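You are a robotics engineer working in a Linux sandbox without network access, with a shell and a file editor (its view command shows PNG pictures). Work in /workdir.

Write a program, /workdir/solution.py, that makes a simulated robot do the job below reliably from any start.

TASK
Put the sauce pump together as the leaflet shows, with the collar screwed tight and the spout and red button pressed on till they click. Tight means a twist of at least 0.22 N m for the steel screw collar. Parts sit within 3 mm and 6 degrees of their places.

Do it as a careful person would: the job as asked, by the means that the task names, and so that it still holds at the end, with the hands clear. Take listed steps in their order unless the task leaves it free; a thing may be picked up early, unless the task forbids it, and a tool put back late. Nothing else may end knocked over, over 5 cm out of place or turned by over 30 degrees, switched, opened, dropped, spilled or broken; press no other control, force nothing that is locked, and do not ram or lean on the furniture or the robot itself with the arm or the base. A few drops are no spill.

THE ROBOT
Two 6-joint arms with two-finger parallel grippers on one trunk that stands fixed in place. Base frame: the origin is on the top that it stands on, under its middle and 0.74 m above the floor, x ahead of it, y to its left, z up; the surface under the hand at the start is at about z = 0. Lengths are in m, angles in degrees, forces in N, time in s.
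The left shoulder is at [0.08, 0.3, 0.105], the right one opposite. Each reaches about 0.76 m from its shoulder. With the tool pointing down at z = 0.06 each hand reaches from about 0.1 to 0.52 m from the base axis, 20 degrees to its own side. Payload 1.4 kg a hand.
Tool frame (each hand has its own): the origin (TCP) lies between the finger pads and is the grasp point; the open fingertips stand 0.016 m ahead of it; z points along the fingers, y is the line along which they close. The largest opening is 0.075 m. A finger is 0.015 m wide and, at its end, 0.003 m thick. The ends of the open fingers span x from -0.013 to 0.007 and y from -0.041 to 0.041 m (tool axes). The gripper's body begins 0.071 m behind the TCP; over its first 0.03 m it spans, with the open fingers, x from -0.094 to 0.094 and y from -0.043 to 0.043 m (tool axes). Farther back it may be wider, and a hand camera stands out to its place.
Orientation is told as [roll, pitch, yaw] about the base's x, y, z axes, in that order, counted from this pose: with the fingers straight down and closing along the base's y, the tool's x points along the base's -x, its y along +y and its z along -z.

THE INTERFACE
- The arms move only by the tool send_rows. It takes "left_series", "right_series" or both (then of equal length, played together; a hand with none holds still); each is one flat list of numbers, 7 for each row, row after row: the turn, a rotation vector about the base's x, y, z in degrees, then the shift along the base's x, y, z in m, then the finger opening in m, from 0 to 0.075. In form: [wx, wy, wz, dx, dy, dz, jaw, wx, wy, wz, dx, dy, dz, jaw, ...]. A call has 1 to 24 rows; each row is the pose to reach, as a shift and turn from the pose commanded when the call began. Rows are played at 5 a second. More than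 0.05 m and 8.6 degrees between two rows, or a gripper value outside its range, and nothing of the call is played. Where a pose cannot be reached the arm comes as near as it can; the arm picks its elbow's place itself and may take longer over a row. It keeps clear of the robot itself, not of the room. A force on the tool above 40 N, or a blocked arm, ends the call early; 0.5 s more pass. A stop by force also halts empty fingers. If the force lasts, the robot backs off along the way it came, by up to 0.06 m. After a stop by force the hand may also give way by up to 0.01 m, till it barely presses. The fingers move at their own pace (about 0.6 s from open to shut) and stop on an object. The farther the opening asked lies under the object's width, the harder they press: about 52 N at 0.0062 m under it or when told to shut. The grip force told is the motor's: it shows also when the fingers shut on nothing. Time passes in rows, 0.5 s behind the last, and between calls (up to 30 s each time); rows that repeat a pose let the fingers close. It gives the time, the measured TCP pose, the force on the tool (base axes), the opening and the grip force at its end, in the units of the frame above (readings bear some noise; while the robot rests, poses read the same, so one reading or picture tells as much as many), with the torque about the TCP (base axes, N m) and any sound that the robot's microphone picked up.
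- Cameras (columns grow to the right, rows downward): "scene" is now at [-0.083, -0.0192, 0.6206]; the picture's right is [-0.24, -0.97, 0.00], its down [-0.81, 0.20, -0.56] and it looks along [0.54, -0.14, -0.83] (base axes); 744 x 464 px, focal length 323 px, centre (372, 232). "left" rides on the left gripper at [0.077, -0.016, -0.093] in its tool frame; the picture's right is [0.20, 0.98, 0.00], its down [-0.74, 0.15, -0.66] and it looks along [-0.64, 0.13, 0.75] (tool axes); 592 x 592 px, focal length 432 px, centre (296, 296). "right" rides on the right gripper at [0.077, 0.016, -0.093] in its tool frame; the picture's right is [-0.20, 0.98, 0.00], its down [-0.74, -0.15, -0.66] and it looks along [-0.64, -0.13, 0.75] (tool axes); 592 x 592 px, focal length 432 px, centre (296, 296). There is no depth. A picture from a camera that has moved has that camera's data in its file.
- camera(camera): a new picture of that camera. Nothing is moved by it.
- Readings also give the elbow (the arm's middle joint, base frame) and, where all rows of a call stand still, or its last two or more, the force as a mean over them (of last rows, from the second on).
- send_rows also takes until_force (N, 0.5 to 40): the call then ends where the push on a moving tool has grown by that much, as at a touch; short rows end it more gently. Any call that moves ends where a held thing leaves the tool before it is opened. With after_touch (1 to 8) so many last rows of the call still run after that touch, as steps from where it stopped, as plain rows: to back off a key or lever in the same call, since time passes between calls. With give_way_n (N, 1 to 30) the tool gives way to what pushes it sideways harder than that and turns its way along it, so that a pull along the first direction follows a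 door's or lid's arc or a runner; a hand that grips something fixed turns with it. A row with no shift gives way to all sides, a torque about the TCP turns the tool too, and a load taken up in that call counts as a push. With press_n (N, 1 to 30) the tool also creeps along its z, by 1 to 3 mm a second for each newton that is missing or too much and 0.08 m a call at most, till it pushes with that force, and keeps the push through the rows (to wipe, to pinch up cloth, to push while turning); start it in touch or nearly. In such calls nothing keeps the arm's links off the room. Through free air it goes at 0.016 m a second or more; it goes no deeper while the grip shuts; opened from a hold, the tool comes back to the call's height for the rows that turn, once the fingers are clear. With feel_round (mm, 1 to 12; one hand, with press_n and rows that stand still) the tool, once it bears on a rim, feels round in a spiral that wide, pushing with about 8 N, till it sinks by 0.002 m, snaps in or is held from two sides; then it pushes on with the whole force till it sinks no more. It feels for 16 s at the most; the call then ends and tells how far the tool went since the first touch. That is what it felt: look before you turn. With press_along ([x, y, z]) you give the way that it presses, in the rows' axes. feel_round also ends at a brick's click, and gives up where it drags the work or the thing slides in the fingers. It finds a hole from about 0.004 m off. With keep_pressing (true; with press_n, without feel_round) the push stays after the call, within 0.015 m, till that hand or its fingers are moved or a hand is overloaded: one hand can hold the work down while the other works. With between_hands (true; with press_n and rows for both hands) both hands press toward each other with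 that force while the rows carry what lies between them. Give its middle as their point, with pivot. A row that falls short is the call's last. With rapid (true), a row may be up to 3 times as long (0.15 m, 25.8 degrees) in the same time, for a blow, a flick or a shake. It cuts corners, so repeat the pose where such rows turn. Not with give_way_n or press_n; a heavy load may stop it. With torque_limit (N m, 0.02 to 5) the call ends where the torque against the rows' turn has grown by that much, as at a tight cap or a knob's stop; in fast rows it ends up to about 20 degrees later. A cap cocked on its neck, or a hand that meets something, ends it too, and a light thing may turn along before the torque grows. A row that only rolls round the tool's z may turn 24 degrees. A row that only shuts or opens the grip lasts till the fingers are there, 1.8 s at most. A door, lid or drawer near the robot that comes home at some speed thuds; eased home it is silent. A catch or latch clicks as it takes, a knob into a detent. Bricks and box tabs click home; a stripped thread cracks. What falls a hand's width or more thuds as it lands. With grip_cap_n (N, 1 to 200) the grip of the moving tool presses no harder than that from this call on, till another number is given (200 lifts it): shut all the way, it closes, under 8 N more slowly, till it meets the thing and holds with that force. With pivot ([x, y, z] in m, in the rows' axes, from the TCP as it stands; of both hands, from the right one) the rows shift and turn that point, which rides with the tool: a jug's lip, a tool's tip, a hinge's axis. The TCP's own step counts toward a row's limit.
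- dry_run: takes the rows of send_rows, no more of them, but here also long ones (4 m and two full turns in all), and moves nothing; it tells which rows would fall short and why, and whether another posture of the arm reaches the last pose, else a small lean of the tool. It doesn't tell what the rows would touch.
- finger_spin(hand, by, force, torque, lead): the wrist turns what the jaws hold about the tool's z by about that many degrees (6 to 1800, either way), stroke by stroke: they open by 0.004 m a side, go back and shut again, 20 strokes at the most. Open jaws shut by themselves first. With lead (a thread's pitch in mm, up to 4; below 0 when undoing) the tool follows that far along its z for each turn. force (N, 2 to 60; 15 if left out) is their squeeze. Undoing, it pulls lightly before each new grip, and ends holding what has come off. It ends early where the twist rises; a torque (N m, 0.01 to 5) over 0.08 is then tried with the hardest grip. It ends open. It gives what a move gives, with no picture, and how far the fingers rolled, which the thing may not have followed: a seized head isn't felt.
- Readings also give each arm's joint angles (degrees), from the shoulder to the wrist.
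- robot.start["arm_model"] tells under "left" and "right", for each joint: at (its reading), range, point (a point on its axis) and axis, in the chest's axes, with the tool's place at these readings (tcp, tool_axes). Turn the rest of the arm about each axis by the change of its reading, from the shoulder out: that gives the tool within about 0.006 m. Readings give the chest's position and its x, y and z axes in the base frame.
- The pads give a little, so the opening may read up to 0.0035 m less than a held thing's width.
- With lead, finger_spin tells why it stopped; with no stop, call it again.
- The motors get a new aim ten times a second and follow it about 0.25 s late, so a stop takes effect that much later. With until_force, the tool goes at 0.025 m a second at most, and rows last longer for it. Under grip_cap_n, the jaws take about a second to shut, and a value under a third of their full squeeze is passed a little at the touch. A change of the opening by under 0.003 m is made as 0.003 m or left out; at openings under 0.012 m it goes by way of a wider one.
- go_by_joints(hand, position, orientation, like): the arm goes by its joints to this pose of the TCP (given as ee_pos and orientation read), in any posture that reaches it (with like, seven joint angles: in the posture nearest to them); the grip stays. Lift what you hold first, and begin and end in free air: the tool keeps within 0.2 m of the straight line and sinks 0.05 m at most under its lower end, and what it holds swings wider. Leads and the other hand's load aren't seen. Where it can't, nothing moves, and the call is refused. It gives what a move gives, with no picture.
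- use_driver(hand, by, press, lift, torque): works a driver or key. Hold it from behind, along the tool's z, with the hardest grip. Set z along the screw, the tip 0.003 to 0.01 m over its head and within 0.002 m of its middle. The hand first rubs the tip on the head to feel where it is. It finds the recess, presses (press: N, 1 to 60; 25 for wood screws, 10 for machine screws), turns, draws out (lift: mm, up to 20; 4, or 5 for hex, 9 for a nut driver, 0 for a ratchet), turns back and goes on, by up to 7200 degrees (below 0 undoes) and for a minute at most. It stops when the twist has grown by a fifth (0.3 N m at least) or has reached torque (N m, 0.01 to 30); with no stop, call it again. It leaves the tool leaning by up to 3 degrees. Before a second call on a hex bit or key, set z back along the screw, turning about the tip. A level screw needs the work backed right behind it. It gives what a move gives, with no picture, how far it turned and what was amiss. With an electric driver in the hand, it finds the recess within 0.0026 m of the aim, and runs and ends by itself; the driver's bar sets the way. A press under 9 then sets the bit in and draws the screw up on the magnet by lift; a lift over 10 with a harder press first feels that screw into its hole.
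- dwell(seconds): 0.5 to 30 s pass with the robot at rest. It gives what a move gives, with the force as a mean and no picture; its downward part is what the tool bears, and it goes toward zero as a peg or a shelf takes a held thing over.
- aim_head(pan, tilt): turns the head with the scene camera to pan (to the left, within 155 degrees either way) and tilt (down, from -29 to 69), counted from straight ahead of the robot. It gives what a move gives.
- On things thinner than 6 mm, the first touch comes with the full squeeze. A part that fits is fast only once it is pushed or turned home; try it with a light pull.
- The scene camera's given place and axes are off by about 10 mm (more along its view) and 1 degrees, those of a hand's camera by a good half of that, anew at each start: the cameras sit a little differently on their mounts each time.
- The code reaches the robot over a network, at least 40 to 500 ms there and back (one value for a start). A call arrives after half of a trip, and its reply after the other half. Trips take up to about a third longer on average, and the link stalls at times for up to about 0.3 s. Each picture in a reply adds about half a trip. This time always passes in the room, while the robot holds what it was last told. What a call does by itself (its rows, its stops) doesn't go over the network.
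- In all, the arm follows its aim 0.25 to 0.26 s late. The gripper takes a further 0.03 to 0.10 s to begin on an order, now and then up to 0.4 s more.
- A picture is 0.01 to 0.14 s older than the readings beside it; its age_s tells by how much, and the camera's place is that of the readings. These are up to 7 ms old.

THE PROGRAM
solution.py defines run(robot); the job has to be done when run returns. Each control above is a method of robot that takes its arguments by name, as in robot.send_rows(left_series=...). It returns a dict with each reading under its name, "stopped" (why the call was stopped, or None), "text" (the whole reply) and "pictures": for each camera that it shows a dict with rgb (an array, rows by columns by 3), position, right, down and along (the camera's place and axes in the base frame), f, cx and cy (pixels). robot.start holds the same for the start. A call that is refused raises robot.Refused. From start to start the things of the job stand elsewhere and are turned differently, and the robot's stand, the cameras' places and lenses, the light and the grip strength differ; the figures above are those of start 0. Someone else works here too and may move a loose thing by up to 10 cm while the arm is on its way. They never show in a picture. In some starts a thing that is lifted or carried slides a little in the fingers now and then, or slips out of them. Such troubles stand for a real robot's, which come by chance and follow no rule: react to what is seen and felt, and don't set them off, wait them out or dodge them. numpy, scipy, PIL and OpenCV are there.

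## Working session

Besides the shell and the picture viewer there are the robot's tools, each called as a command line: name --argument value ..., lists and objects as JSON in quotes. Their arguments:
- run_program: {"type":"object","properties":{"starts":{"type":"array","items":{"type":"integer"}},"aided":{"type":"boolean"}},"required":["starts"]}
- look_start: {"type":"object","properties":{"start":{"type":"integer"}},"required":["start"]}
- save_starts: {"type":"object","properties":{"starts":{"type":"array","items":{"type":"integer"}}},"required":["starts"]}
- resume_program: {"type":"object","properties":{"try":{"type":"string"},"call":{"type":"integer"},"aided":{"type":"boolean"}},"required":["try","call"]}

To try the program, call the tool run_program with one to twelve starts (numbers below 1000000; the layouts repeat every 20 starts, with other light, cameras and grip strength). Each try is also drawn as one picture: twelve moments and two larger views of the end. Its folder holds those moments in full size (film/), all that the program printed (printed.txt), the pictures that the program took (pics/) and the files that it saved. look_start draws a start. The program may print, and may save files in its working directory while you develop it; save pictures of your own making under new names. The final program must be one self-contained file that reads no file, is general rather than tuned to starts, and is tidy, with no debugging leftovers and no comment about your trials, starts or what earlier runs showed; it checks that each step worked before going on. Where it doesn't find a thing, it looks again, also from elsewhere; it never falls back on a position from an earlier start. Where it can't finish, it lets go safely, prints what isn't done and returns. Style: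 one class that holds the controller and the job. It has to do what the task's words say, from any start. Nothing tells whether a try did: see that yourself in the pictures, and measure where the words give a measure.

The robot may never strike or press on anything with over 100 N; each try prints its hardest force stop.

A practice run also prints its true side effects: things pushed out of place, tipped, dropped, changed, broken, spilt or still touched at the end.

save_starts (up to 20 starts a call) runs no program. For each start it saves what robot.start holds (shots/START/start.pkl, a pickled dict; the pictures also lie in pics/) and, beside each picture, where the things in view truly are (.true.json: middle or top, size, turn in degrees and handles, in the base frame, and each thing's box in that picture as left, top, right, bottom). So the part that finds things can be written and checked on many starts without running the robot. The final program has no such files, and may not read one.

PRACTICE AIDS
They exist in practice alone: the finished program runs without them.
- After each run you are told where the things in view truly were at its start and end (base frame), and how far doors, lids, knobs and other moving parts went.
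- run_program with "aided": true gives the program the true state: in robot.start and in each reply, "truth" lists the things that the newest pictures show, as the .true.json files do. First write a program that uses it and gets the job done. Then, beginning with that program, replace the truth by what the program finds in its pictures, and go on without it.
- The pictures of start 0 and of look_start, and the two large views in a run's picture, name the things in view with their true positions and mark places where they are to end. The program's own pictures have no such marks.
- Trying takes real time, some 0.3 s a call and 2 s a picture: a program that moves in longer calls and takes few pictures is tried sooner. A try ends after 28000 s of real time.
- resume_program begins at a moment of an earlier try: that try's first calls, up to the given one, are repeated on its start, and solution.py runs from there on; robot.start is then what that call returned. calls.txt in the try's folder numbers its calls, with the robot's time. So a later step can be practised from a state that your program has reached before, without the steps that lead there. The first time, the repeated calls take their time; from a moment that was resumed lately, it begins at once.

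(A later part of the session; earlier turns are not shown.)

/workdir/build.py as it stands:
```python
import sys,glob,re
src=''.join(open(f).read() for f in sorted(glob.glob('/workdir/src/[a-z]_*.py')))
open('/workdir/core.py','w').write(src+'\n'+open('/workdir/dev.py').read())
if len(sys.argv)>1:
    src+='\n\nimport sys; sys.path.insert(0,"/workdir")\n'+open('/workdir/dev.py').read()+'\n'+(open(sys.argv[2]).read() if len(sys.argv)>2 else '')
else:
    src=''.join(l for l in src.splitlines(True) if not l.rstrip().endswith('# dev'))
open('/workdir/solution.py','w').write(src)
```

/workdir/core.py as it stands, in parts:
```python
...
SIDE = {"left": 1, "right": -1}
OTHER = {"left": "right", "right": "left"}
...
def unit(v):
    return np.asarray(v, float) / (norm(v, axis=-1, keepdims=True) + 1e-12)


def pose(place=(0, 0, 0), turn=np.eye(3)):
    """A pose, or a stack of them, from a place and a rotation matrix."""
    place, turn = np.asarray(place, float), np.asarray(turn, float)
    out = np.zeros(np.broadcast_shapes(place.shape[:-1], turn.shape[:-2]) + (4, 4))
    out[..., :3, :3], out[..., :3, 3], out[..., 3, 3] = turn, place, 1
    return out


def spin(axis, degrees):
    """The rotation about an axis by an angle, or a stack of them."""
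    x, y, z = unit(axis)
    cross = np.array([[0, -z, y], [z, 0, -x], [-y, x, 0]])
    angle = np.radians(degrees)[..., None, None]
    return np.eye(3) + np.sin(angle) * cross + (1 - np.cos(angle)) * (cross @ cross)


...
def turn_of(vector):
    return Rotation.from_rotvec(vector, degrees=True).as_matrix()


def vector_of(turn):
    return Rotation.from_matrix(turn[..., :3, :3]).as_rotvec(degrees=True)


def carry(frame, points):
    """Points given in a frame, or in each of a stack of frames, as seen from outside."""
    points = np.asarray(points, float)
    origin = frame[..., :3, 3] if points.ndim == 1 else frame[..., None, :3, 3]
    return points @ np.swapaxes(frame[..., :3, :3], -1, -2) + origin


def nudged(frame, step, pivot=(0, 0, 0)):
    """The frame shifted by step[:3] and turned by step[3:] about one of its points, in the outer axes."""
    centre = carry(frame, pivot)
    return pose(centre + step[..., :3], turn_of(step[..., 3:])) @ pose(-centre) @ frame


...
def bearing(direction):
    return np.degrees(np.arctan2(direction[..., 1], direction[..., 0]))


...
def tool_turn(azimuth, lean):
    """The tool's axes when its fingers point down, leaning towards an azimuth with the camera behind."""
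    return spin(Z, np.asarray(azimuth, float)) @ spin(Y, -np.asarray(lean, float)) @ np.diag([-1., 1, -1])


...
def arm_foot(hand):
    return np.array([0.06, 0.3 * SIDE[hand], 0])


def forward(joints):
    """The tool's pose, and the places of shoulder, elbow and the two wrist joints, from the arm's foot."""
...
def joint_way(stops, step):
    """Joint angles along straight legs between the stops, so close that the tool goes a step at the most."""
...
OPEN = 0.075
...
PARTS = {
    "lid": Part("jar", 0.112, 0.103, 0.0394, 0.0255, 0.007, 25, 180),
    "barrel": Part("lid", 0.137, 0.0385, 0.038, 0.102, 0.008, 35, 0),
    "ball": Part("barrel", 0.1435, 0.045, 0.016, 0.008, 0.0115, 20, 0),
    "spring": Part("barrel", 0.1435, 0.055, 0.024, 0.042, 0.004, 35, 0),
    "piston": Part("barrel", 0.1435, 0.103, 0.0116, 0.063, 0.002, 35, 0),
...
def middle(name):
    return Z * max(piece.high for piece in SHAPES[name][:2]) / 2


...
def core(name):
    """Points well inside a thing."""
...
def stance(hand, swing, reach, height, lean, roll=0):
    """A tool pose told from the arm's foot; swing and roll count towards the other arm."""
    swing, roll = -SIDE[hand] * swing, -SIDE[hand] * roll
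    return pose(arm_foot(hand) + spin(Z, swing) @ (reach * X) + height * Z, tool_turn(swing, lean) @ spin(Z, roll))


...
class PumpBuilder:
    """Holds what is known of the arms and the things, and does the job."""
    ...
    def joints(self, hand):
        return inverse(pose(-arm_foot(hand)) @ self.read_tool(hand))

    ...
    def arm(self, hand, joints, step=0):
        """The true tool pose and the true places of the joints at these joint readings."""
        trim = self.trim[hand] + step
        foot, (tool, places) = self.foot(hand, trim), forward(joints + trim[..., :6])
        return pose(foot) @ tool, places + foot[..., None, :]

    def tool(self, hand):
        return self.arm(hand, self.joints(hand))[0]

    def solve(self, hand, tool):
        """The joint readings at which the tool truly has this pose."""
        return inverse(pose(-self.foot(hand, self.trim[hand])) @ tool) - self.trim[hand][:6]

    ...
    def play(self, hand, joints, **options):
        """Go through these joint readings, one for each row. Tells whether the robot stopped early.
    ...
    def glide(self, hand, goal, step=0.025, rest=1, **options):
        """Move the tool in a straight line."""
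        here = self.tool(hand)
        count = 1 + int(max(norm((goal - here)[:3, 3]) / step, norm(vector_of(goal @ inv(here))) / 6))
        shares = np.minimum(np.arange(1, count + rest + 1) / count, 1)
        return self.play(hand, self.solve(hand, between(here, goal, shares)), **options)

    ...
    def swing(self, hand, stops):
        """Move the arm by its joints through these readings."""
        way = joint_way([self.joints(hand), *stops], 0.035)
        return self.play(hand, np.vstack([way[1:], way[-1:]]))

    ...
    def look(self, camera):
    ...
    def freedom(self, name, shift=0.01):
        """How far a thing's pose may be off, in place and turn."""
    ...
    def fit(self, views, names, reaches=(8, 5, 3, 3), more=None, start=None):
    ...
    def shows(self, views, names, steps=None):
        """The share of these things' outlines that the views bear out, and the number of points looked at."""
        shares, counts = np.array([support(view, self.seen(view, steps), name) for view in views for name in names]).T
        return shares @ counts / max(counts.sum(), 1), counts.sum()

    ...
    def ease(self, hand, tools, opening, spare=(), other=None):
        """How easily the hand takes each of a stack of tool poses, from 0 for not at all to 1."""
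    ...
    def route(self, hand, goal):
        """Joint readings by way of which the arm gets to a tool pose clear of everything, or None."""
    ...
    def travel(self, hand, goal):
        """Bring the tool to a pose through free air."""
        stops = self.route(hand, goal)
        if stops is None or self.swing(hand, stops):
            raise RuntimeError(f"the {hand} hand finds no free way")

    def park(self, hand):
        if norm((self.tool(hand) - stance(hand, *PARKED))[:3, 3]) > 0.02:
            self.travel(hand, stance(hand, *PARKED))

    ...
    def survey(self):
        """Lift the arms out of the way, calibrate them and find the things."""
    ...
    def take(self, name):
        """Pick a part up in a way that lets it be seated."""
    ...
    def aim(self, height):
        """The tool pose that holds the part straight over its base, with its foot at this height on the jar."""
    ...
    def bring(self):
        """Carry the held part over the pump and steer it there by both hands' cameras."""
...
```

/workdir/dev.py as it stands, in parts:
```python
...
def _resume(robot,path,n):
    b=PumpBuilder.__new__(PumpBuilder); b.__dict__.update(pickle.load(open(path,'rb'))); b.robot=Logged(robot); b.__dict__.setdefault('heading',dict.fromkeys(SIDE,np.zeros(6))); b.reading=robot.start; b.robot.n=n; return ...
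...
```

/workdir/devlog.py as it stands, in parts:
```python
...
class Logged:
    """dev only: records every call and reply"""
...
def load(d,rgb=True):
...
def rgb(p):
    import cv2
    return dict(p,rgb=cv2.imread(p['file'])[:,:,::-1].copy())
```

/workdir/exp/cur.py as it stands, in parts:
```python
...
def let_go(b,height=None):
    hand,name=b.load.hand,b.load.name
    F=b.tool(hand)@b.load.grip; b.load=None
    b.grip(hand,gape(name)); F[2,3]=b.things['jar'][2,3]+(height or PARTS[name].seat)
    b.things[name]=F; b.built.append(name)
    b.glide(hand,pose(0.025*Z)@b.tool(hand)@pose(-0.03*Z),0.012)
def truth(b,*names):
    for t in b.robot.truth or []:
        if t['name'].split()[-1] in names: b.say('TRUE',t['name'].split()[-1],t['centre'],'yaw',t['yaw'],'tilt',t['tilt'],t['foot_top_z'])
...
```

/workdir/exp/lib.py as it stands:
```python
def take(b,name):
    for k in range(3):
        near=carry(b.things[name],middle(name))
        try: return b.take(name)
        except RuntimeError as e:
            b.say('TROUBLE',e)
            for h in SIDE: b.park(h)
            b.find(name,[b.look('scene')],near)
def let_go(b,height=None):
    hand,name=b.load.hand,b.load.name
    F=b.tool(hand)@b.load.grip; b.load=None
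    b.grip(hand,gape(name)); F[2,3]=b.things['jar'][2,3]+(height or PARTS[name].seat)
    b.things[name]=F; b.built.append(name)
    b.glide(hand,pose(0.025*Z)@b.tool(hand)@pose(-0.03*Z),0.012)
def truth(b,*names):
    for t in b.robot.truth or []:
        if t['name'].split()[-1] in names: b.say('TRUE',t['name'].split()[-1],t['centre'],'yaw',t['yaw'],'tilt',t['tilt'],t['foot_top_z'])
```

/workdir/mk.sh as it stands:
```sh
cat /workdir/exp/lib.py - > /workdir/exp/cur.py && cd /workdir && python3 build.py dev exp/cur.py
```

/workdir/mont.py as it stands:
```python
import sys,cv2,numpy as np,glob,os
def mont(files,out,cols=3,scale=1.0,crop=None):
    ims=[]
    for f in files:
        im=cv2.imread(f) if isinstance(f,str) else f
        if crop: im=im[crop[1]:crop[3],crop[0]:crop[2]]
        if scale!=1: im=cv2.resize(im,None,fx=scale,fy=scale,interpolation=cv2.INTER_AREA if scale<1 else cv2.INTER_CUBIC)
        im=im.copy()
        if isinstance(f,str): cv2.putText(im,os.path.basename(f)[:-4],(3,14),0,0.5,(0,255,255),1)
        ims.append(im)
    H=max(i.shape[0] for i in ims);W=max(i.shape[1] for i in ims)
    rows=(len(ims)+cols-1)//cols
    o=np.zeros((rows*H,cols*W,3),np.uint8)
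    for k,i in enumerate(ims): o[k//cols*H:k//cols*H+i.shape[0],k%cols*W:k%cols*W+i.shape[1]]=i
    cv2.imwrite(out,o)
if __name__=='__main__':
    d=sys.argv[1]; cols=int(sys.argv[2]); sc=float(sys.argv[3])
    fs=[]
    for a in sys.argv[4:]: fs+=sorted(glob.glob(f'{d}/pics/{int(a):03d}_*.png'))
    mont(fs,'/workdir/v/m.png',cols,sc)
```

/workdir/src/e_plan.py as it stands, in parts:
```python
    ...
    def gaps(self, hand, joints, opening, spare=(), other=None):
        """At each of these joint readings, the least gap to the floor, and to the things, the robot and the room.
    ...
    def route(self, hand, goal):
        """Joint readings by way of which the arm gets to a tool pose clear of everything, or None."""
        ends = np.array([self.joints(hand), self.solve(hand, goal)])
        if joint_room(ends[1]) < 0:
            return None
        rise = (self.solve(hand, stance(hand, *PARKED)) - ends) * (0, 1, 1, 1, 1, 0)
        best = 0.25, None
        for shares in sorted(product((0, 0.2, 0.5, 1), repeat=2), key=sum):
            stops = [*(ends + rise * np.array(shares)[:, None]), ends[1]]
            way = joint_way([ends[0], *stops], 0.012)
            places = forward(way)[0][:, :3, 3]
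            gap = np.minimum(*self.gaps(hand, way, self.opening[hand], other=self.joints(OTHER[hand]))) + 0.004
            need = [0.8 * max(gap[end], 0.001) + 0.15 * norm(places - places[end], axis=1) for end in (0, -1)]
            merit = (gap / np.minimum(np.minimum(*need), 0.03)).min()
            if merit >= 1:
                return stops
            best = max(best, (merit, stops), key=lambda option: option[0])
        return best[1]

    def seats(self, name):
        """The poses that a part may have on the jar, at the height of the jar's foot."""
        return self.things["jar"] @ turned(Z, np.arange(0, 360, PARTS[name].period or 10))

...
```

resume_program --try "008_start10" --call 53 --aided true

```text
start 10: the program crashed; ended at 80 s after 0 calls; force stops 0; side effects: none; picture: runs/011_start10/film.png
truly, at the start (base frame, m): steel pump jar middle [0.31, -0.01, 0.068], turned -90.0 degrees; black pump lid middle [0.424, 0.192, 0.029], turned -107.0 degrees; white pump barrel middle [0.448, 0.306, 0.065], turned 61.0 degrees; steel valve ball middle [0.265, 0.14, 0.03], turned -90.0 degrees; steel spring middle [0.214, 0.07, 0.04], turned 158.0 degrees; blue piston middle [0.455, 0.041, 0.052], turned 158.0 degrees; steel screw collar middle [0.375, -0.233, 0.025], turned 19.0 degrees; black pump spout middle [0.319, -0.377, 0.029], turned -26.0 degrees; red push button middle [0.224, -0.137, 0.02], turned -34.0 degrees; ball rest middle [0.265, 0.14, 0.018], turned -90.0 degrees; green prep board middle [0.34, -0.01, 0.006], turned -90.0 degrees; sauce pump leaflet middle [0.61, -0.01, 0.133], turned -90.0 degrees
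truly, at the end (base frame, m): steel pump jar middle [0.306, -0.007, 0.068], turned -94.0 degrees; black pump lid middle [0.346, 0.312, 0.029], turned -49.0 degrees; white pump barrel middle [0.448, 0.306, 0.065], turned 61.0 degrees; steel valve ball middle [0.265, 0.14, 0.03], turned -90.0 degrees; steel spring middle [0.214, 0.07, 0.04], turned 158.0 degrees; blue piston middle [0.455, 0.041, 0.052], turned 158.0 degrees; steel screw collar middle [0.375, -0.233, 0.025], turned 19.0 degrees; black pump spout middle [0.319, -0.377, 0.029], turned -26.0 degrees; red push button middle [0.224, -0.137, 0.02], turned -34.0 degrees; green prep board middle [0.34, -0.01, 0.006], turned -90.0 degrees; ball rest middle [0.265, 0.14, 0.018], turned -90.0 degrees; sauce pump leaflet middle [0.61, -0.01, 0.133], turned -90.0 degrees
Traceback (most recent call last):
  File "solution.py", line 1296, in take
    try: return b.take(name)
                ~~~~~~^^^^^^
  File "solution.py", line 1193, in take
    self.park(OTHER[hand])
    ~~~~~~~~~^^^^^^^^^^^^^
  File "solution.py", line 1156, in park
    self.travel(hand, stance(hand, *PARKED))
    ~~~~~~~~~~~^^^^^^^^^^^^^^^^^^^^^^^^^^^^^
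  File "solution.py", line 1152, in travel
    raise RuntimeError(f"the {hand} hand finds no free way")
RuntimeError: the right hand finds no free way

During handling of the above exception, another exception occurred:

Traceback (most recent call last):
  File "solution.py", line 1313, in run
    take(b,'barrel'); b.mark('took')
    ~~~~^^^^^^^^^^^^
  File "solution.py", line 1299, in take
    for h in SIDE: b.park(h)
                   ~~~~~~^^^
  File "solution.py", line 1156, in park
    self.travel(hand, stance(hand, *PARKED))
    ~~~~~~~~~~~^^^^^^^^^^^^^^^^^^^^^^^^^^^^^
  File "solution.py", line 1152, in travel
    raise RuntimeError(f"the {hand} hand finds no free way")
RuntimeError: the left hand finds no free way
```

```bash
cd /workdir && cut -c1-250 runs/011_start10/dev.txt; ls runs/011_start10/*.jpg
```

```text
[53 80s] take barrel left 0.96 lean 40
[53 80s] TROUBLE the right hand finds no free wayls: cannot access 'runs/011_start10/*.jpg': No such file or directory
```

```bash
cd /workdir && python3 - <<'E'
s=open('src/e_plan.py').read()
a=s.index("        best = 0.25, None"); b=s.index("    def seats(")
s=s[:a]+'''        best = np.inf, None
        for shares in sorted(product((0, 0.2, 0.5, 1), repeat=2), key=sum):
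            stops = [*(ends + rise * np.array(shares)[:, None]), ends[1]]
            way = joint_way([ends[0], *stops], 0.012)
            places = forward(way)[0][:, :3, 3]
            gap = np.minimum(*self.gaps(hand, way, self.opening[hand], other=self.joints(OTHER[hand])))
            need = np.minimum(*[gap[end] - 0.002 + 0.15 * norm(places - places[end], axis=1) for end in (0, -1)])
            lack = (np.minimum(need, 0.03) - gap).max()
            if lack <= 0:
                return stops
            if lack < best[0] and (gap > np.minimum(need - 0.012, 0.005)).all():
                best = lack, stops
        return best[1]

'''+s[b:]
open('src/e_plan.py','w').write(s)
E
sh mk.sh <<'E'
def rel(b): return (inv(b.things['jar'])@b.tool(b.load.hand)@b.load.grip)[:3,3]*1000
def run(robot):
    b=PumpBuilder(Logged(robot))
    b.survey(); b.mark('survey')
    take(b,'lid'); b.bring(); truth(b,'lid','jar'); h=b.load.hand
    b.glide(h,b.aim(0.101),0.003); b.tell(h,'down'); b.say(rel(b))
    let_go(b); b.mark('lid_on')
    take(b,'barrel'); b.bring(); b.mark('barrel_over'); truth(b,'barrel','lid')
    h=b.load.hand
    for d in (0.002,-0.003,-0.008):
        b.glide(h,b.aim(PARTS['barrel'].entry+d),0.003); b.tell(h,'down %.3f'%d); b.say(rel(b))
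    V=[b.look(h),b.look(OTHER[h])]; b.snap(V,'in'); b.mark('in')
E
```

```text
(no output)
```

run_program --starts '[14]' --aided true

```text
start 14: the program ran to its end; ended at 113 s after 80 calls; force stops 0; side effects: pump barrel is still touched; picture: runs/012_start14/film.png
truly, at the start (base frame, m): steel pump jar middle [0.223, -0.048, 0.068], turned -89.0 degrees; black pump lid middle [0.345, 0.122, 0.029], turned -89.0 degrees; white pump barrel middle [0.287, 0.227, 0.065], turned -168.0 degrees; steel valve ball middle [0.225, 0.104, 0.03], turned -89.0 degrees; steel spring middle [0.22, 0.164, 0.04], turned 73.0 degrees; blue piston middle [0.329, -0.241, 0.052], turned -111.0 degrees; steel screw collar middle [0.381, -0.312, 0.025], turned -135.0 degrees; black pump spout middle [0.185, -0.338, 0.029], turned -130.0 degrees; red push button middle [0.191, -0.152, 0.02], turned -68.0 degrees; ball rest middle [0.225, 0.104, 0.018], turned -89.0 degrees; green prep board middle [0.304, -0.045, 0.006], turned -89.0 degrees; sauce pump leaflet middle [0.559, 0.024, 0.133], turned -89.0 degrees
truly, at the end (base frame, m): steel pump jar middle [0.223, -0.048, 0.068], turned -89.0 degrees; black pump lid middle [0.223, -0.046, 0.137], turned -88.0 degrees; white pump barrel middle [0.225, -0.043, 0.208], turned -176.0 degrees; steel valve ball middle [0.225, 0.104, 0.03], turned -89.0 degrees; blue piston middle [0.329, -0.241, 0.052], turned -111.0 degrees; steel screw collar middle [0.381, -0.312, 0.025], turned -135.0 degrees; black pump spout middle [0.185, -0.338, 0.029], turned -130.0 degrees; red push button middle [0.191, -0.152, 0.02], turned -68.0 degrees; green prep board middle [0.304, -0.045, 0.006], turned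 -89.0 degrees; ball rest middle [0.225, 0.104, 0.018], turned -89.0 degrees; sauce pump leaflet middle [0.559, 0.024, 0.133], turned -89.0 degrees
```

```bash
cd /workdir && cat > dv.sh <<'E'
d=$(ls -d /workdir/runs/*_start${1}| tail -1); grep -v '   settle' $d/dev.txt | sed -n "/${2:-MARK survey}/,\$p" | cut -c1-${3:-230} | sed 's/  */ /g'; echo $d
E
sh dv.sh 14; grep settle runs/012_start14/dev.txt | awk '{$1="";$2="";$3="";printf "%s",$0}'
```

```text
[22 28s] MARK survey
[22 28s] take lid left 0.99 lean 25
[24 47s] seen 0.81 [-0.2 1.2 0. ] [ 0. -0. -0.2 0.3 -0.1 -0. ]
[26 50s] at [ 0. -0.4 -0.3]
[27 51s] shut tcp [342.9 120.4 43.1] F [0.6 0.1 1.1] T [-6. 9. 0.] w 38.1 g 59 | 
[29 56s] watch right 1.0 60.0 50.0 0.3 0.99
[32 59s] steer miss [ -0.1 2.7 -15. ] [-0.4 1.1 0.2] grip [-0.1 0.1 -1. ] [-0.1 -0.2 0.2] jar [2. 0. 0.8] [81.4 46.8 75.8 70.2]
[37 63s] steer miss [-2.1 2.1 5.8] [0.3 0.5 2.1] grip [-0. 0. 0.] [ 0. -0.1 0.1] jar [-2.5 2.5 5.1] [81. 27.6 50.6 56.1]
[40 64s] steer miss [-0.3 -0.5 7. ] [0.5 0.2 0.3] grip [-0. 0. 0.] [ 0. 0. -0.] jar [-1. 0.9 7.2] [80.4 23.5 58. 62.7]
[44 69s] TRUE jar [0.223, -0.048, 0.068] yaw -89.0 tilt 0 [0.012, 0.124]
[44 69s] TRUE lid [0.22, -0.047, 0.159] yaw -88.0 tilt 1 [0.141, 0.178]
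[45 71s] down tcp [222.2 -44.7 155.5] F [-0.3 0.3 -0.5] T [ 3. 5. -5.] w 38.1 g 58 | 
[45 71s] [ -2.5 1. 100.4]
[47 74s] MARK lid_on
[47 74s] take barrel right 0.91 lean 45
[50 82s] seen 0.11 [3.1 0.3 0. ] [-0. -0. 0.6 0.1 -0.1 0. ]
[52 85s] at [0.9 0.5 1.3]
[53 86s] shut tcp [289.6 222.2 120.1] F [0.3 1. 0.6] T [-3. 2. 0.] w 37.0 g 58 | 
[55 92s] watch left 1.0 -50.0 40.0 0.27 0.97
[58 95s] steer miss [ 1.2 -2. -15. ] [ 2. -2.3 -0.1] grip [ 3.1 2.1 -0.9] [-0.9 2.3 1. ] jar [-2.5 -1.9 -4.7] [21.5 40. 0. 76.2]
[63 99s] steer miss [ 3.5 0.8 -3.3] [ 1. -3.5 -0.2] grip [ 3.9 3. -4.1] [-1.4 2.7 2.3] jar [-2. -0.2 -2.9] [38.1 29. 0. 78.5]
[72 106s] steer miss [ 5. 4.1 -2.4] [-0.8 -1.7 -0.1] grip [ 1.5 2.5 -2.4] [-1.1 -0. 1.7] jar [ 3.3 3.4 -1.2] [49.6 30.6 0. 78.6]
[75 109s] MARK barrel_over
[75 109s] TRUE lid [0.223, -0.046, 0.137] yaw -88.0 tilt 4 [0.116, 0.159]
[75 109s] TRUE barrel [0.223, -0.043, 0.221] yaw -176.0 tilt 7 [0.166, 0.277]
[76 110s] down 0.002 tcp [218.2 -52.8 265.9] F [-0.7 1.2 0.4] T [-1. 1. -3.] w 37.0 g 58 | 
[76 110s] [ -2.9 -0.3 139.5]
[77 112s] down -0.003 tcp [217.9 -52.7 259.8] F [0. 0.4 1. ] T [-2. 1. -2.] w 37.0 g 58 | 
[77 112s] [ -2.6 -0.4 133.4]
[78 113s] down -0.008 tcp [220.6 -53.5 256.7] F [-0.1 0.9 1.5] T [-2. 3. -3.] w 37.0 g 58 | 
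[78 113s] [ -2.6 3.3 130.4]
[80 113s] MARK in
/workdir/runs/012_start14
   [-1.1 -2.7 2.8]   [ 0.4 0.4 -0.8]   [-0.4 -0.1 0.7]   [ 0.3 -0.4 -0.2]   [ 0.2 0.9 -1.5]   [-0.7 -0.1 0.2]   [1.3 0.6 0.5]   [-0.3 -0.2 0.4]   [ 1.5 -0.4 -0. ]   [-0.5 0.3 0. ]   [-0.1 -0.1 -0.6]   [ 0.3 -0.6 -0.8]   [ 0.4 -0.6 0.5]   [-0.8 -0.1 -0.3]   [0.1 1.7 1.6]   [0. 1. 1.4]   [ 0.2 -1.2 -0.5]   [-1.4 1.1 -0.9]   [ 1.4 -1.2 0.3]   [-1.2 0.7 -0.4]   [-0.3 0.3 -0.3]
```

```bash
cd /workdir && cat > sh.py <<'E'
import sys,glob,cv2,numpy as np
from mont import mont
d=sorted(glob.glob(f'/workdir/runs/*_start{sys.argv[1]}'))[-1] if sys.argv[1].isdigit() else '/workdir/runs/'+sys.argv[1]
ims=[]
for a in sys.argv[4:]:
    n,*k=a.split('.'); im=cv2.imread(glob.glob(f'{d}/d_{int(n):03d}_*.jpg')[0])
    P=[im[:,i:i+592] for i in range(0,im.shape[1],592)]
    ims+=[P[int(j)] for j in k[0]] if k else P
mont(ims,'/workdir/v/m.png',int(sys.argv[2]),float(sys.argv[3]),crop=(0,0,592,460))
E
python3 sh.py 14 3 0.85 32 37.1 50 58
```

```text
(no output)
```

View /workdir/v/m.png

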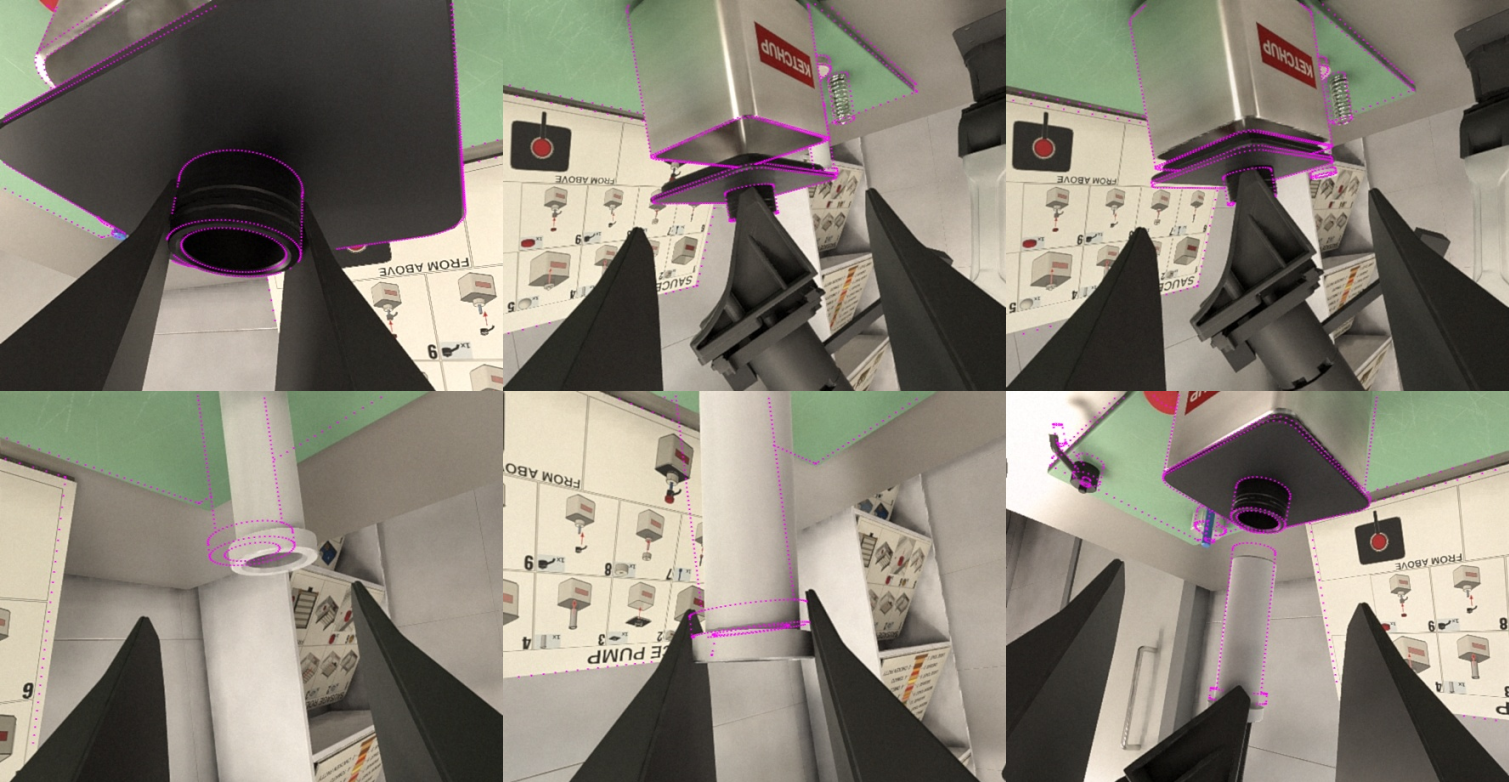

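```bash
cd /workdir && export OMP_NUM_THREADS=1 OPENBLAS_NUM_THREADS=1 && cat > rp.py <<'E'
from core import *; import core; from devlog import load, rgb; import pickle, glob
from mont import mont
draw=core._draw
class Fake:
    def __init__(s,L): s.L={n:r for n,nm,kw,r in L}; s.start=L[0][3]; s.n=0
    def camera(s,camera): return {'pictures':{camera:rgb(s.L[s.n]['pictures'][camera])}}
def rundir(k): return sorted(glob.glob(f'/workdir/runs/*_start{k}'))[-1] if isinstance(k,int) else '/workdir/runs/'+k
def restore(k,tag):
    d=rundir(k); f=glob.glob(f'{d}/st_{tag}.pkl') if isinstance(tag,str) else glob.glob(f'{d}/d_{tag:03d}_*.pkl')
    st=pickle.load(open(f[0],'rb')); b=PumpBuilder.__new__(PumpBuilder); b.__dict__.update(st if isinstance(st,dict) else st[0]); b.robot=Fake(load(d)); return b
def view(b,n):
    L=b.robot.L; b.reading=next(L[k] for k in range(n,-1,-1) if 'left_ee_pos' in L.get(k,{})); b.robot.n=n
    return b.look(next(iter(L[n]['pictures'])))
def cams(b): return [(n,next(iter(r['pictures']))) for n,r in b.robot.L.items() if r['pictures'] and n]
def true(b,n): 
    L=b.robot.L; return {t['name'].split()[-1]:t for k in range(n+1) for t in L.get(k,{}).get('truth') or []}
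E
cat > t_x.py <<'E'
from rp import *
b=restore('012_start14','survey'); print(cams(b)); T=true(b,22)
print({n:((carry(b.things[n],middle(n))-T[n]['centre'])*1000).round(1).tolist() for n in ('jar','lid','barrel','collar','spring','piston','button','board')})
S=[view(b,n) for n,c in cams(b) if n<=22]; S=[v for v in S if v.n not in(6,14)]
print([v.n for v in S]); print(b.trim['right']*np.r_[[1]*6,[1000]*3], b.joints('right'))
v=view(b,50); print(b.joints('right')); b.things.pop('lid')
b.fit([v],['leaflet','board','barrel'],(40,30,20,12,8,4,3),{'leaflet':np.zeros(6),'board':np.zeros(6),'barrel':np.zeros(6),id(v):np.array([.01]*3+[2]*3)})
print('play',v.play*[1000,1000,1000,1,1,1],b.shows([v],['barrel']),b.shows([v],['leaflet']),b.shows([v],['board']))
cv2.imwrite('v/m.png',draw(b,v,sc=1))
E
python3 t_x.py
```

```text
[(6, 'left'), (8, 'left'), (10, 'left'), (12, 'left'), (14, 'right'), (16, 'right'), (18, 'right'), (20, 'right'), (22, 'scene'), (24, 'left'), (31, 'left'), (32, 'right'), (36, 'left'), (37, 'right'), (39, 'left'), (40, 'right'), (50, 'right'), (57, 'right'), (58, 'left'), (62, 'right'), (63, 'left'), (71, 'right'), (72, 'left'), (79, 'right'), (80, 'left')]
{'jar': [-0.4, -2.8, 0.0], 'lid': [0.7, -3.1, -0.1], 'barrel': [1.2, -1.9, -0.5], 'collar': [0.1, -2.7, 0.0], 'spring': [1.0, -2.4, -0.5], 'piston': [0.6, -2.6, -0.2], 'button': [-0.2, -2.7, -0.5], 'board': [-0.2, -2.8, -0.3]}
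[8, 10, 12, 16, 18, 20, 22]
[ 0.6 -0.2 -0.  -2.4 -0.5  3.7 -0.6 -1.3 -0.4] [  0.8 -22.4  -9.8  69.2  -0.7   0.4]
[ 66.9  29.  -20.6  39.2  -5.7   2. ]
play [ 6.8 -0.2 -5.9 -1.3 -0.3 -0.2] (0.7185896293337316, 192.0) (0.9864662638329246, 35.0) (0.98, 50.0)
```

View /workdir/v/m.png

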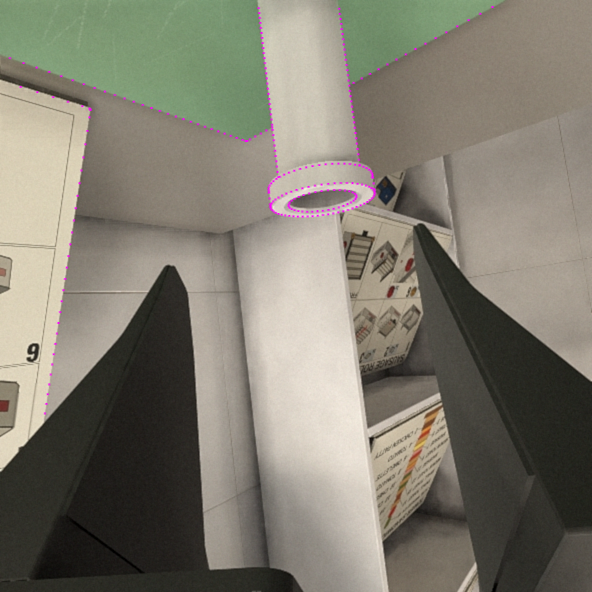

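```bash
cd /workdir && sh mk.sh <<'E'
def run(robot):
    b=_resume(robot,'/workdir/runs/012_start14/st_survey.pkl',22); rng=np.random.default_rng(3)
    for hand in SIDE:
        T=stance(hand,40,0.33,0.24,30); q=b.solve(hand,T)
        for s in ([1]*6,[-1]*6,[1]*6,[-1,1,-1,1,-1,1],[1,-1,1,-1,1,-1]):
            b.swing(hand,[q+3*np.array(s)]); b.play(hand,q+np.linspace(2.5,0,6)[:,None]*s); b.look(hand)
        n=0
        while n<14:
            spot=carry(b.things['board'],(rng.uniform(-.05,.1),rng.uniform(-.25,.25),0.04)); lean=rng.uniform(10,55)
            az=bearing(spot-arm_foot(hand))+rng.uniform(-50,50)
            T=pose(spot,tool_turn(az,lean))@pose(-carry(b.mount[hand],rng.uniform(.25,.42)*unit((0,-.3,1))))
            if b.ease(hand,T[None],OPEN,other=b.joints(OTHER[hand]))[0]>.9 and b.gaps(hand,b.solve(hand,T)[None],OPEN)[1][0]>.03 and b.route(hand,T) is not None:
                b.travel(hand,T); b.look(hand); n+=1
        b.park(hand)
    b.mark('end')
E
```

```text
(no output)
```

resume_program --try "012_start14" --call 22

```text
start 14: the program ran to its end; ended at 145 s after 88 calls; force stops 0; side effects: none; picture: runs/013_start14/film.png
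truly, at the start (base frame, m): steel pump jar middle [0.223, -0.048, 0.068], turned -89.0 degrees; black pump lid middle [0.345, 0.122, 0.029], turned -89.0 degrees; white pump barrel middle [0.287, 0.227, 0.065], turned -168.0 degrees; steel valve ball middle [0.225, 0.104, 0.03], turned -89.0 degrees; steel spring middle [0.22, 0.164, 0.04], turned 73.0 degrees; blue piston middle [0.329, -0.241, 0.052], turned -111.0 degrees; steel screw collar middle [0.381, -0.312, 0.025], turned -135.0 degrees; black pump spout middle [0.185, -0.338, 0.029], turned -130.0 degrees; red push button middle [0.191, -0.152, 0.02], turned -68.0 degrees; ball rest middle [0.225, 0.104, 0.018], turned -89.0 degrees; green prep board middle [0.304, -0.045, 0.006], turned -89.0 degrees; sauce pump leaflet middle [0.559, 0.024, 0.133], turned -89.0 degrees
truly, at the end (base frame, m): steel pump jar middle [0.223, -0.048, 0.068], turned -89.0 degrees; black pump lid middle [0.345, 0.122, 0.029], turned -89.0 degrees; white pump barrel middle [0.287, 0.227, 0.065], turned -168.0 degrees; steel valve ball middle [0.225, 0.104, 0.03], turned -89.0 degrees; steel spring middle [0.22, 0.164, 0.04], turned 73.0 degrees; blue piston middle [0.329, -0.241, 0.052], turned -111.0 degrees; steel screw collar middle [0.381, -0.312, 0.025], turned -135.0 degrees; black pump spout middle [0.185, -0.338, 0.029], turned -130.0 degrees; red push button middle [0.191, -0.152, 0.02], turned -68.0 degrees; ball rest middle [0.225, 0.104, 0.018], turned -89.0 degrees; green prep board middle [0.304, -0.045, 0.006], turned -89.0 degrees; sauce pump leaflet middle [0.559, 0.024, 0.133], turned -89.0 degrees
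```

```bash
cd /workdir && export OMP_NUM_THREADS=1 OPENBLAS_NUM_THREADS=1 && cat > t_x.py <<'E'
from rp import *
b=restore('013_start14','end'); V=[view(b,n) for n,c in cams(b)]
names=[n for n in b.things if n not in('spring','ball','spout')]; Z6=np.zeros(6)
for v in V: b.fit([v],names,(30,20,12,8,4,3),{n:Z6 for n in names}|{id(v):np.array([.01]*3+[2]*3)})
b.fit(V,names,(4,3,3,3),{n:b.freedom(n) if n!='board' else Z6 for n in names}|{id(v):np.array([.01]*3+[2]*3) for v in V})
out=[]
for v in V:
    s=b.shows([v],names); h=v.camera
    out.append((h,v.joints[h],nudged(b.arm(h,v.joints[h])[0],v.play),s))
    if v.n<=37 or 66<v.n<=81: print(v.n,h[0],v.joints[h],v.play*[1000,1000,1000,1,1,1],round(s[0],2))
pickle.dump((out,b.trim,b.first_joints),open('v/fix14.pkl','wb'))
E
python3 t_x.py
```

```text
25 l [-37.5   3.3 -12.5  74.6  -1.8   4.1] [-1.1 -2.9 -0.6  0.4 -0.2  0.2] 0.92
28 l [-37.7   2.9 -11.4  73.9  -1.7   3.7] [-1.6 -4.   0.3  0.3 -0.   0.2] 0.93
31 l [-37.4   3.4 -12.2  74.2  -2.1   4.2] [-0.5 -2.5 -0.4  0.4 -0.3  0.4] 0.92
34 l [-37.7   3.5 -12.3  74.2  -2.    4.1] [-2.2 -3.3 -2.1  0.3 -0.3  0. ] 0.91
37 l [-38.    3.  -11.8  74.3  -1.2   3.3] [-0.5 -2.5  0.1  0.2 -0.   0.4] 0.92
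69 r [ 39.1   2.6 -13.   72.7   1.1  -3.6] [ 1.5 -0.9  0.3  0.   0.2  0.1] 0.92
72 r [ 39.    2.1 -12.4  72.6   0.1  -4. ] [ 2.3 -2.1  0.7 -0.  -0.  -0.1] 0.91
75 r [ 39.1   2.2 -11.8  72.3   0.9  -3.6] [ 0.7 -0.3  0.6 -0.1  0.2  0.3] 0.92
78 r [ 39.1   2.5 -11.9  72.4   0.4  -3.7] [ 2.3 -2.   0.5 -0.1  0.1 -0.1] 0.91
81 r [ 39.1   1.6 -11.4  71.9   1.1  -4.3] [ 0.9 -0.2  0.6 -0.1  0.2  0.3] 0.91
```

```bash
cd /workdir && export OMP_NUM_THREADS=1 OPENBLAS_NUM_THREADS=1 && cat > t_x.py <<'E'
from rp import *
np.set_printoptions(precision=2)
out,trim,first=pickle.load(open('v/fix14.pkl','rb'))
for h in SIDE:
    D=[o for o in out if o[0]==h and o[3][0]>.75]; Q=np.array([o[1] for o in D]); T=np.array([o[2] for o in D]); print(h,len(D),'trim',trim[h]*np.r_[[1]*6,[1000]*3])
    def lever(q):
        t,p=forward(q); u=spin(Z,q[:,0])[:,:,0]; com=(t@pose((-.03,0,-.09)))[:,:3,3]
        return np.stack([((com-p[:,k])*u).sum(1) for k in (0,1,2)],1)
    def model(x,q):
        L=lever(q); dq=x[:6]+np.c_[0*L[:,0],x[9]*L[:,0],x[10]*L[:,1],x[11]*L[:,2],0*L[:,:2]]+x[12:18]*q/100
        return pose(arm_foot(h)+x[6:9]/1000,turn_of(np.r_[x[18:20],0]))@forward(q+dq)[0]
    def res(x):
        M=model(x,Q); return np.c_[(T-M)[:,:3,3]*1000,vector_of(T@inv(M))*5]
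    for nm,idx in (('now',[]),('base',range(9)),('sag',range(12)),('sag2',range(10)),('gain',[*range(9),*range(12,18)]),('tilt',[*range(9),18,19]),('all',range(20))):
        idx=list(idx); x0=np.zeros(20)
        if not idx: x0[:6]=trim[h][:6]; x0[6:9]=(trim[h][6:]+(forward(first[h])[0]-forward(first[h]+trim[h][:6])[0])[:3,3])*1000
        def f(y): x=x0.copy(); x[idx]=y; return np.r_[res(x).ravel(),y/30]
        if idx: x0[idx]=least_squares(f,x0[idx],loss='soft_l1').x
        r=res(x0); print(' ',nm,'rms',np.sqrt((r**2).mean(0))/[1,1,1,5,5,5],'max %.1f'%norm(r[:,:3],axis=1).max(),x0[idx] if nm in('base','sag','all') else '')
E
python3 t_x.py
```

```text
left 18 trim [-0.18 -0.18 -0.33 -4.76  0.77 -1.9   0.5   1.31  1.82]
  now rms [1.84 1.85 0.82 0.41 0.27 0.27] max 6.1 
  base rms [0.88 0.89 0.68 0.19 0.18 0.2 ] max 2.6 [ -1.08  -0.22  -0.25  -4.81   1.55  -2.62 -19.77   2.47   2.46]
  sag rms [0.95 0.79 0.67 0.14 0.17 0.21] max 3.2 [ -1.05  -0.92  -0.57  -4.79   1.55  -2.6  -19.44   1.91   3.3    1.95   2.28  -3.35]
  sag2 rms [0.96 0.8  0.66 0.14 0.17 0.21] max 3.2 
  gain rms [0.9  0.84 0.68 0.13 0.16 0.13] max 3.0 
  tilt rms [0.89 0.81 0.66 0.19 0.17 0.2 ] max 2.5 
  all rms [0.86 0.8  0.7  0.12 0.17 0.13] max 2.9 [ -0.97  -0.7   -0.64  -4.32   1.47  -2.68 -17.84   1.25   1.91   1.41   1.75  -2.92   0.22   0.58   0.09  -0.18  -0.67  -0.16  -0.07  -0.22]
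right 18 trim [ 0.62 -0.22 -0.02 -2.42 -0.5   3.67 -0.57 -1.31 -0.36]
  now rms [1.48 1.04 1.47 0.51 0.26 0.15] max 4.0 
  base rms [0.65 0.69 1.2  0.38 0.15 0.13] max 2.9 [ -0.26   0.18   0.24  -2.92  -0.14   2.84 -14.27  -5.28   3.07]
  sag rms [0.76 0.54 1.12 0.31 0.16 0.13] max 2.6 [ -0.21  -0.62  -1.75  -2.51  -0.18   2.88 -13.43  -4.81   2.69   2.15   6.75  -4.36]
  sag2 rms [0.77 0.56 1.17 0.33 0.13 0.13] max 2.8 
  gain rms [0.75 0.56 1.14 0.27 0.15 0.17] max 2.9 
  tilt rms [0.75 0.78 0.32 0.18 0.14 0.13] max 2.1 
  all rms [0.75 0.61 0.32 0.12 0.1  0.13] max 2.1 [-0.43  0.96  0.26 -3.26  0.42  3.18 -7.76 -4.31  3.14 -1.23  2.3   1.39  0.36  1.49  0.19  0.48 -0.68  0.44  0.31 -1.27]
```

```bash
cd /workdir && python3 - <<'E'
from rp import *
b=restore('012_start14','survey'); L=b.robot.L
a=rgb(L[32]['pictures']['right'])['rgb'][:,:,::-1]; c=rgb(L[58]['pictures']['left'])['rgb'][:,:,::-1]
f=lambda im:cv2.resize(np.uint8(255*(im/255)**.6),None,fx=3,fy=3,interpolation=cv2.INTER_CUBIC)
mont([f(a[130:280,160:410]),f(c[80:230,170:420])],'v/m.png',2)
E
```

```text
(no output)
```

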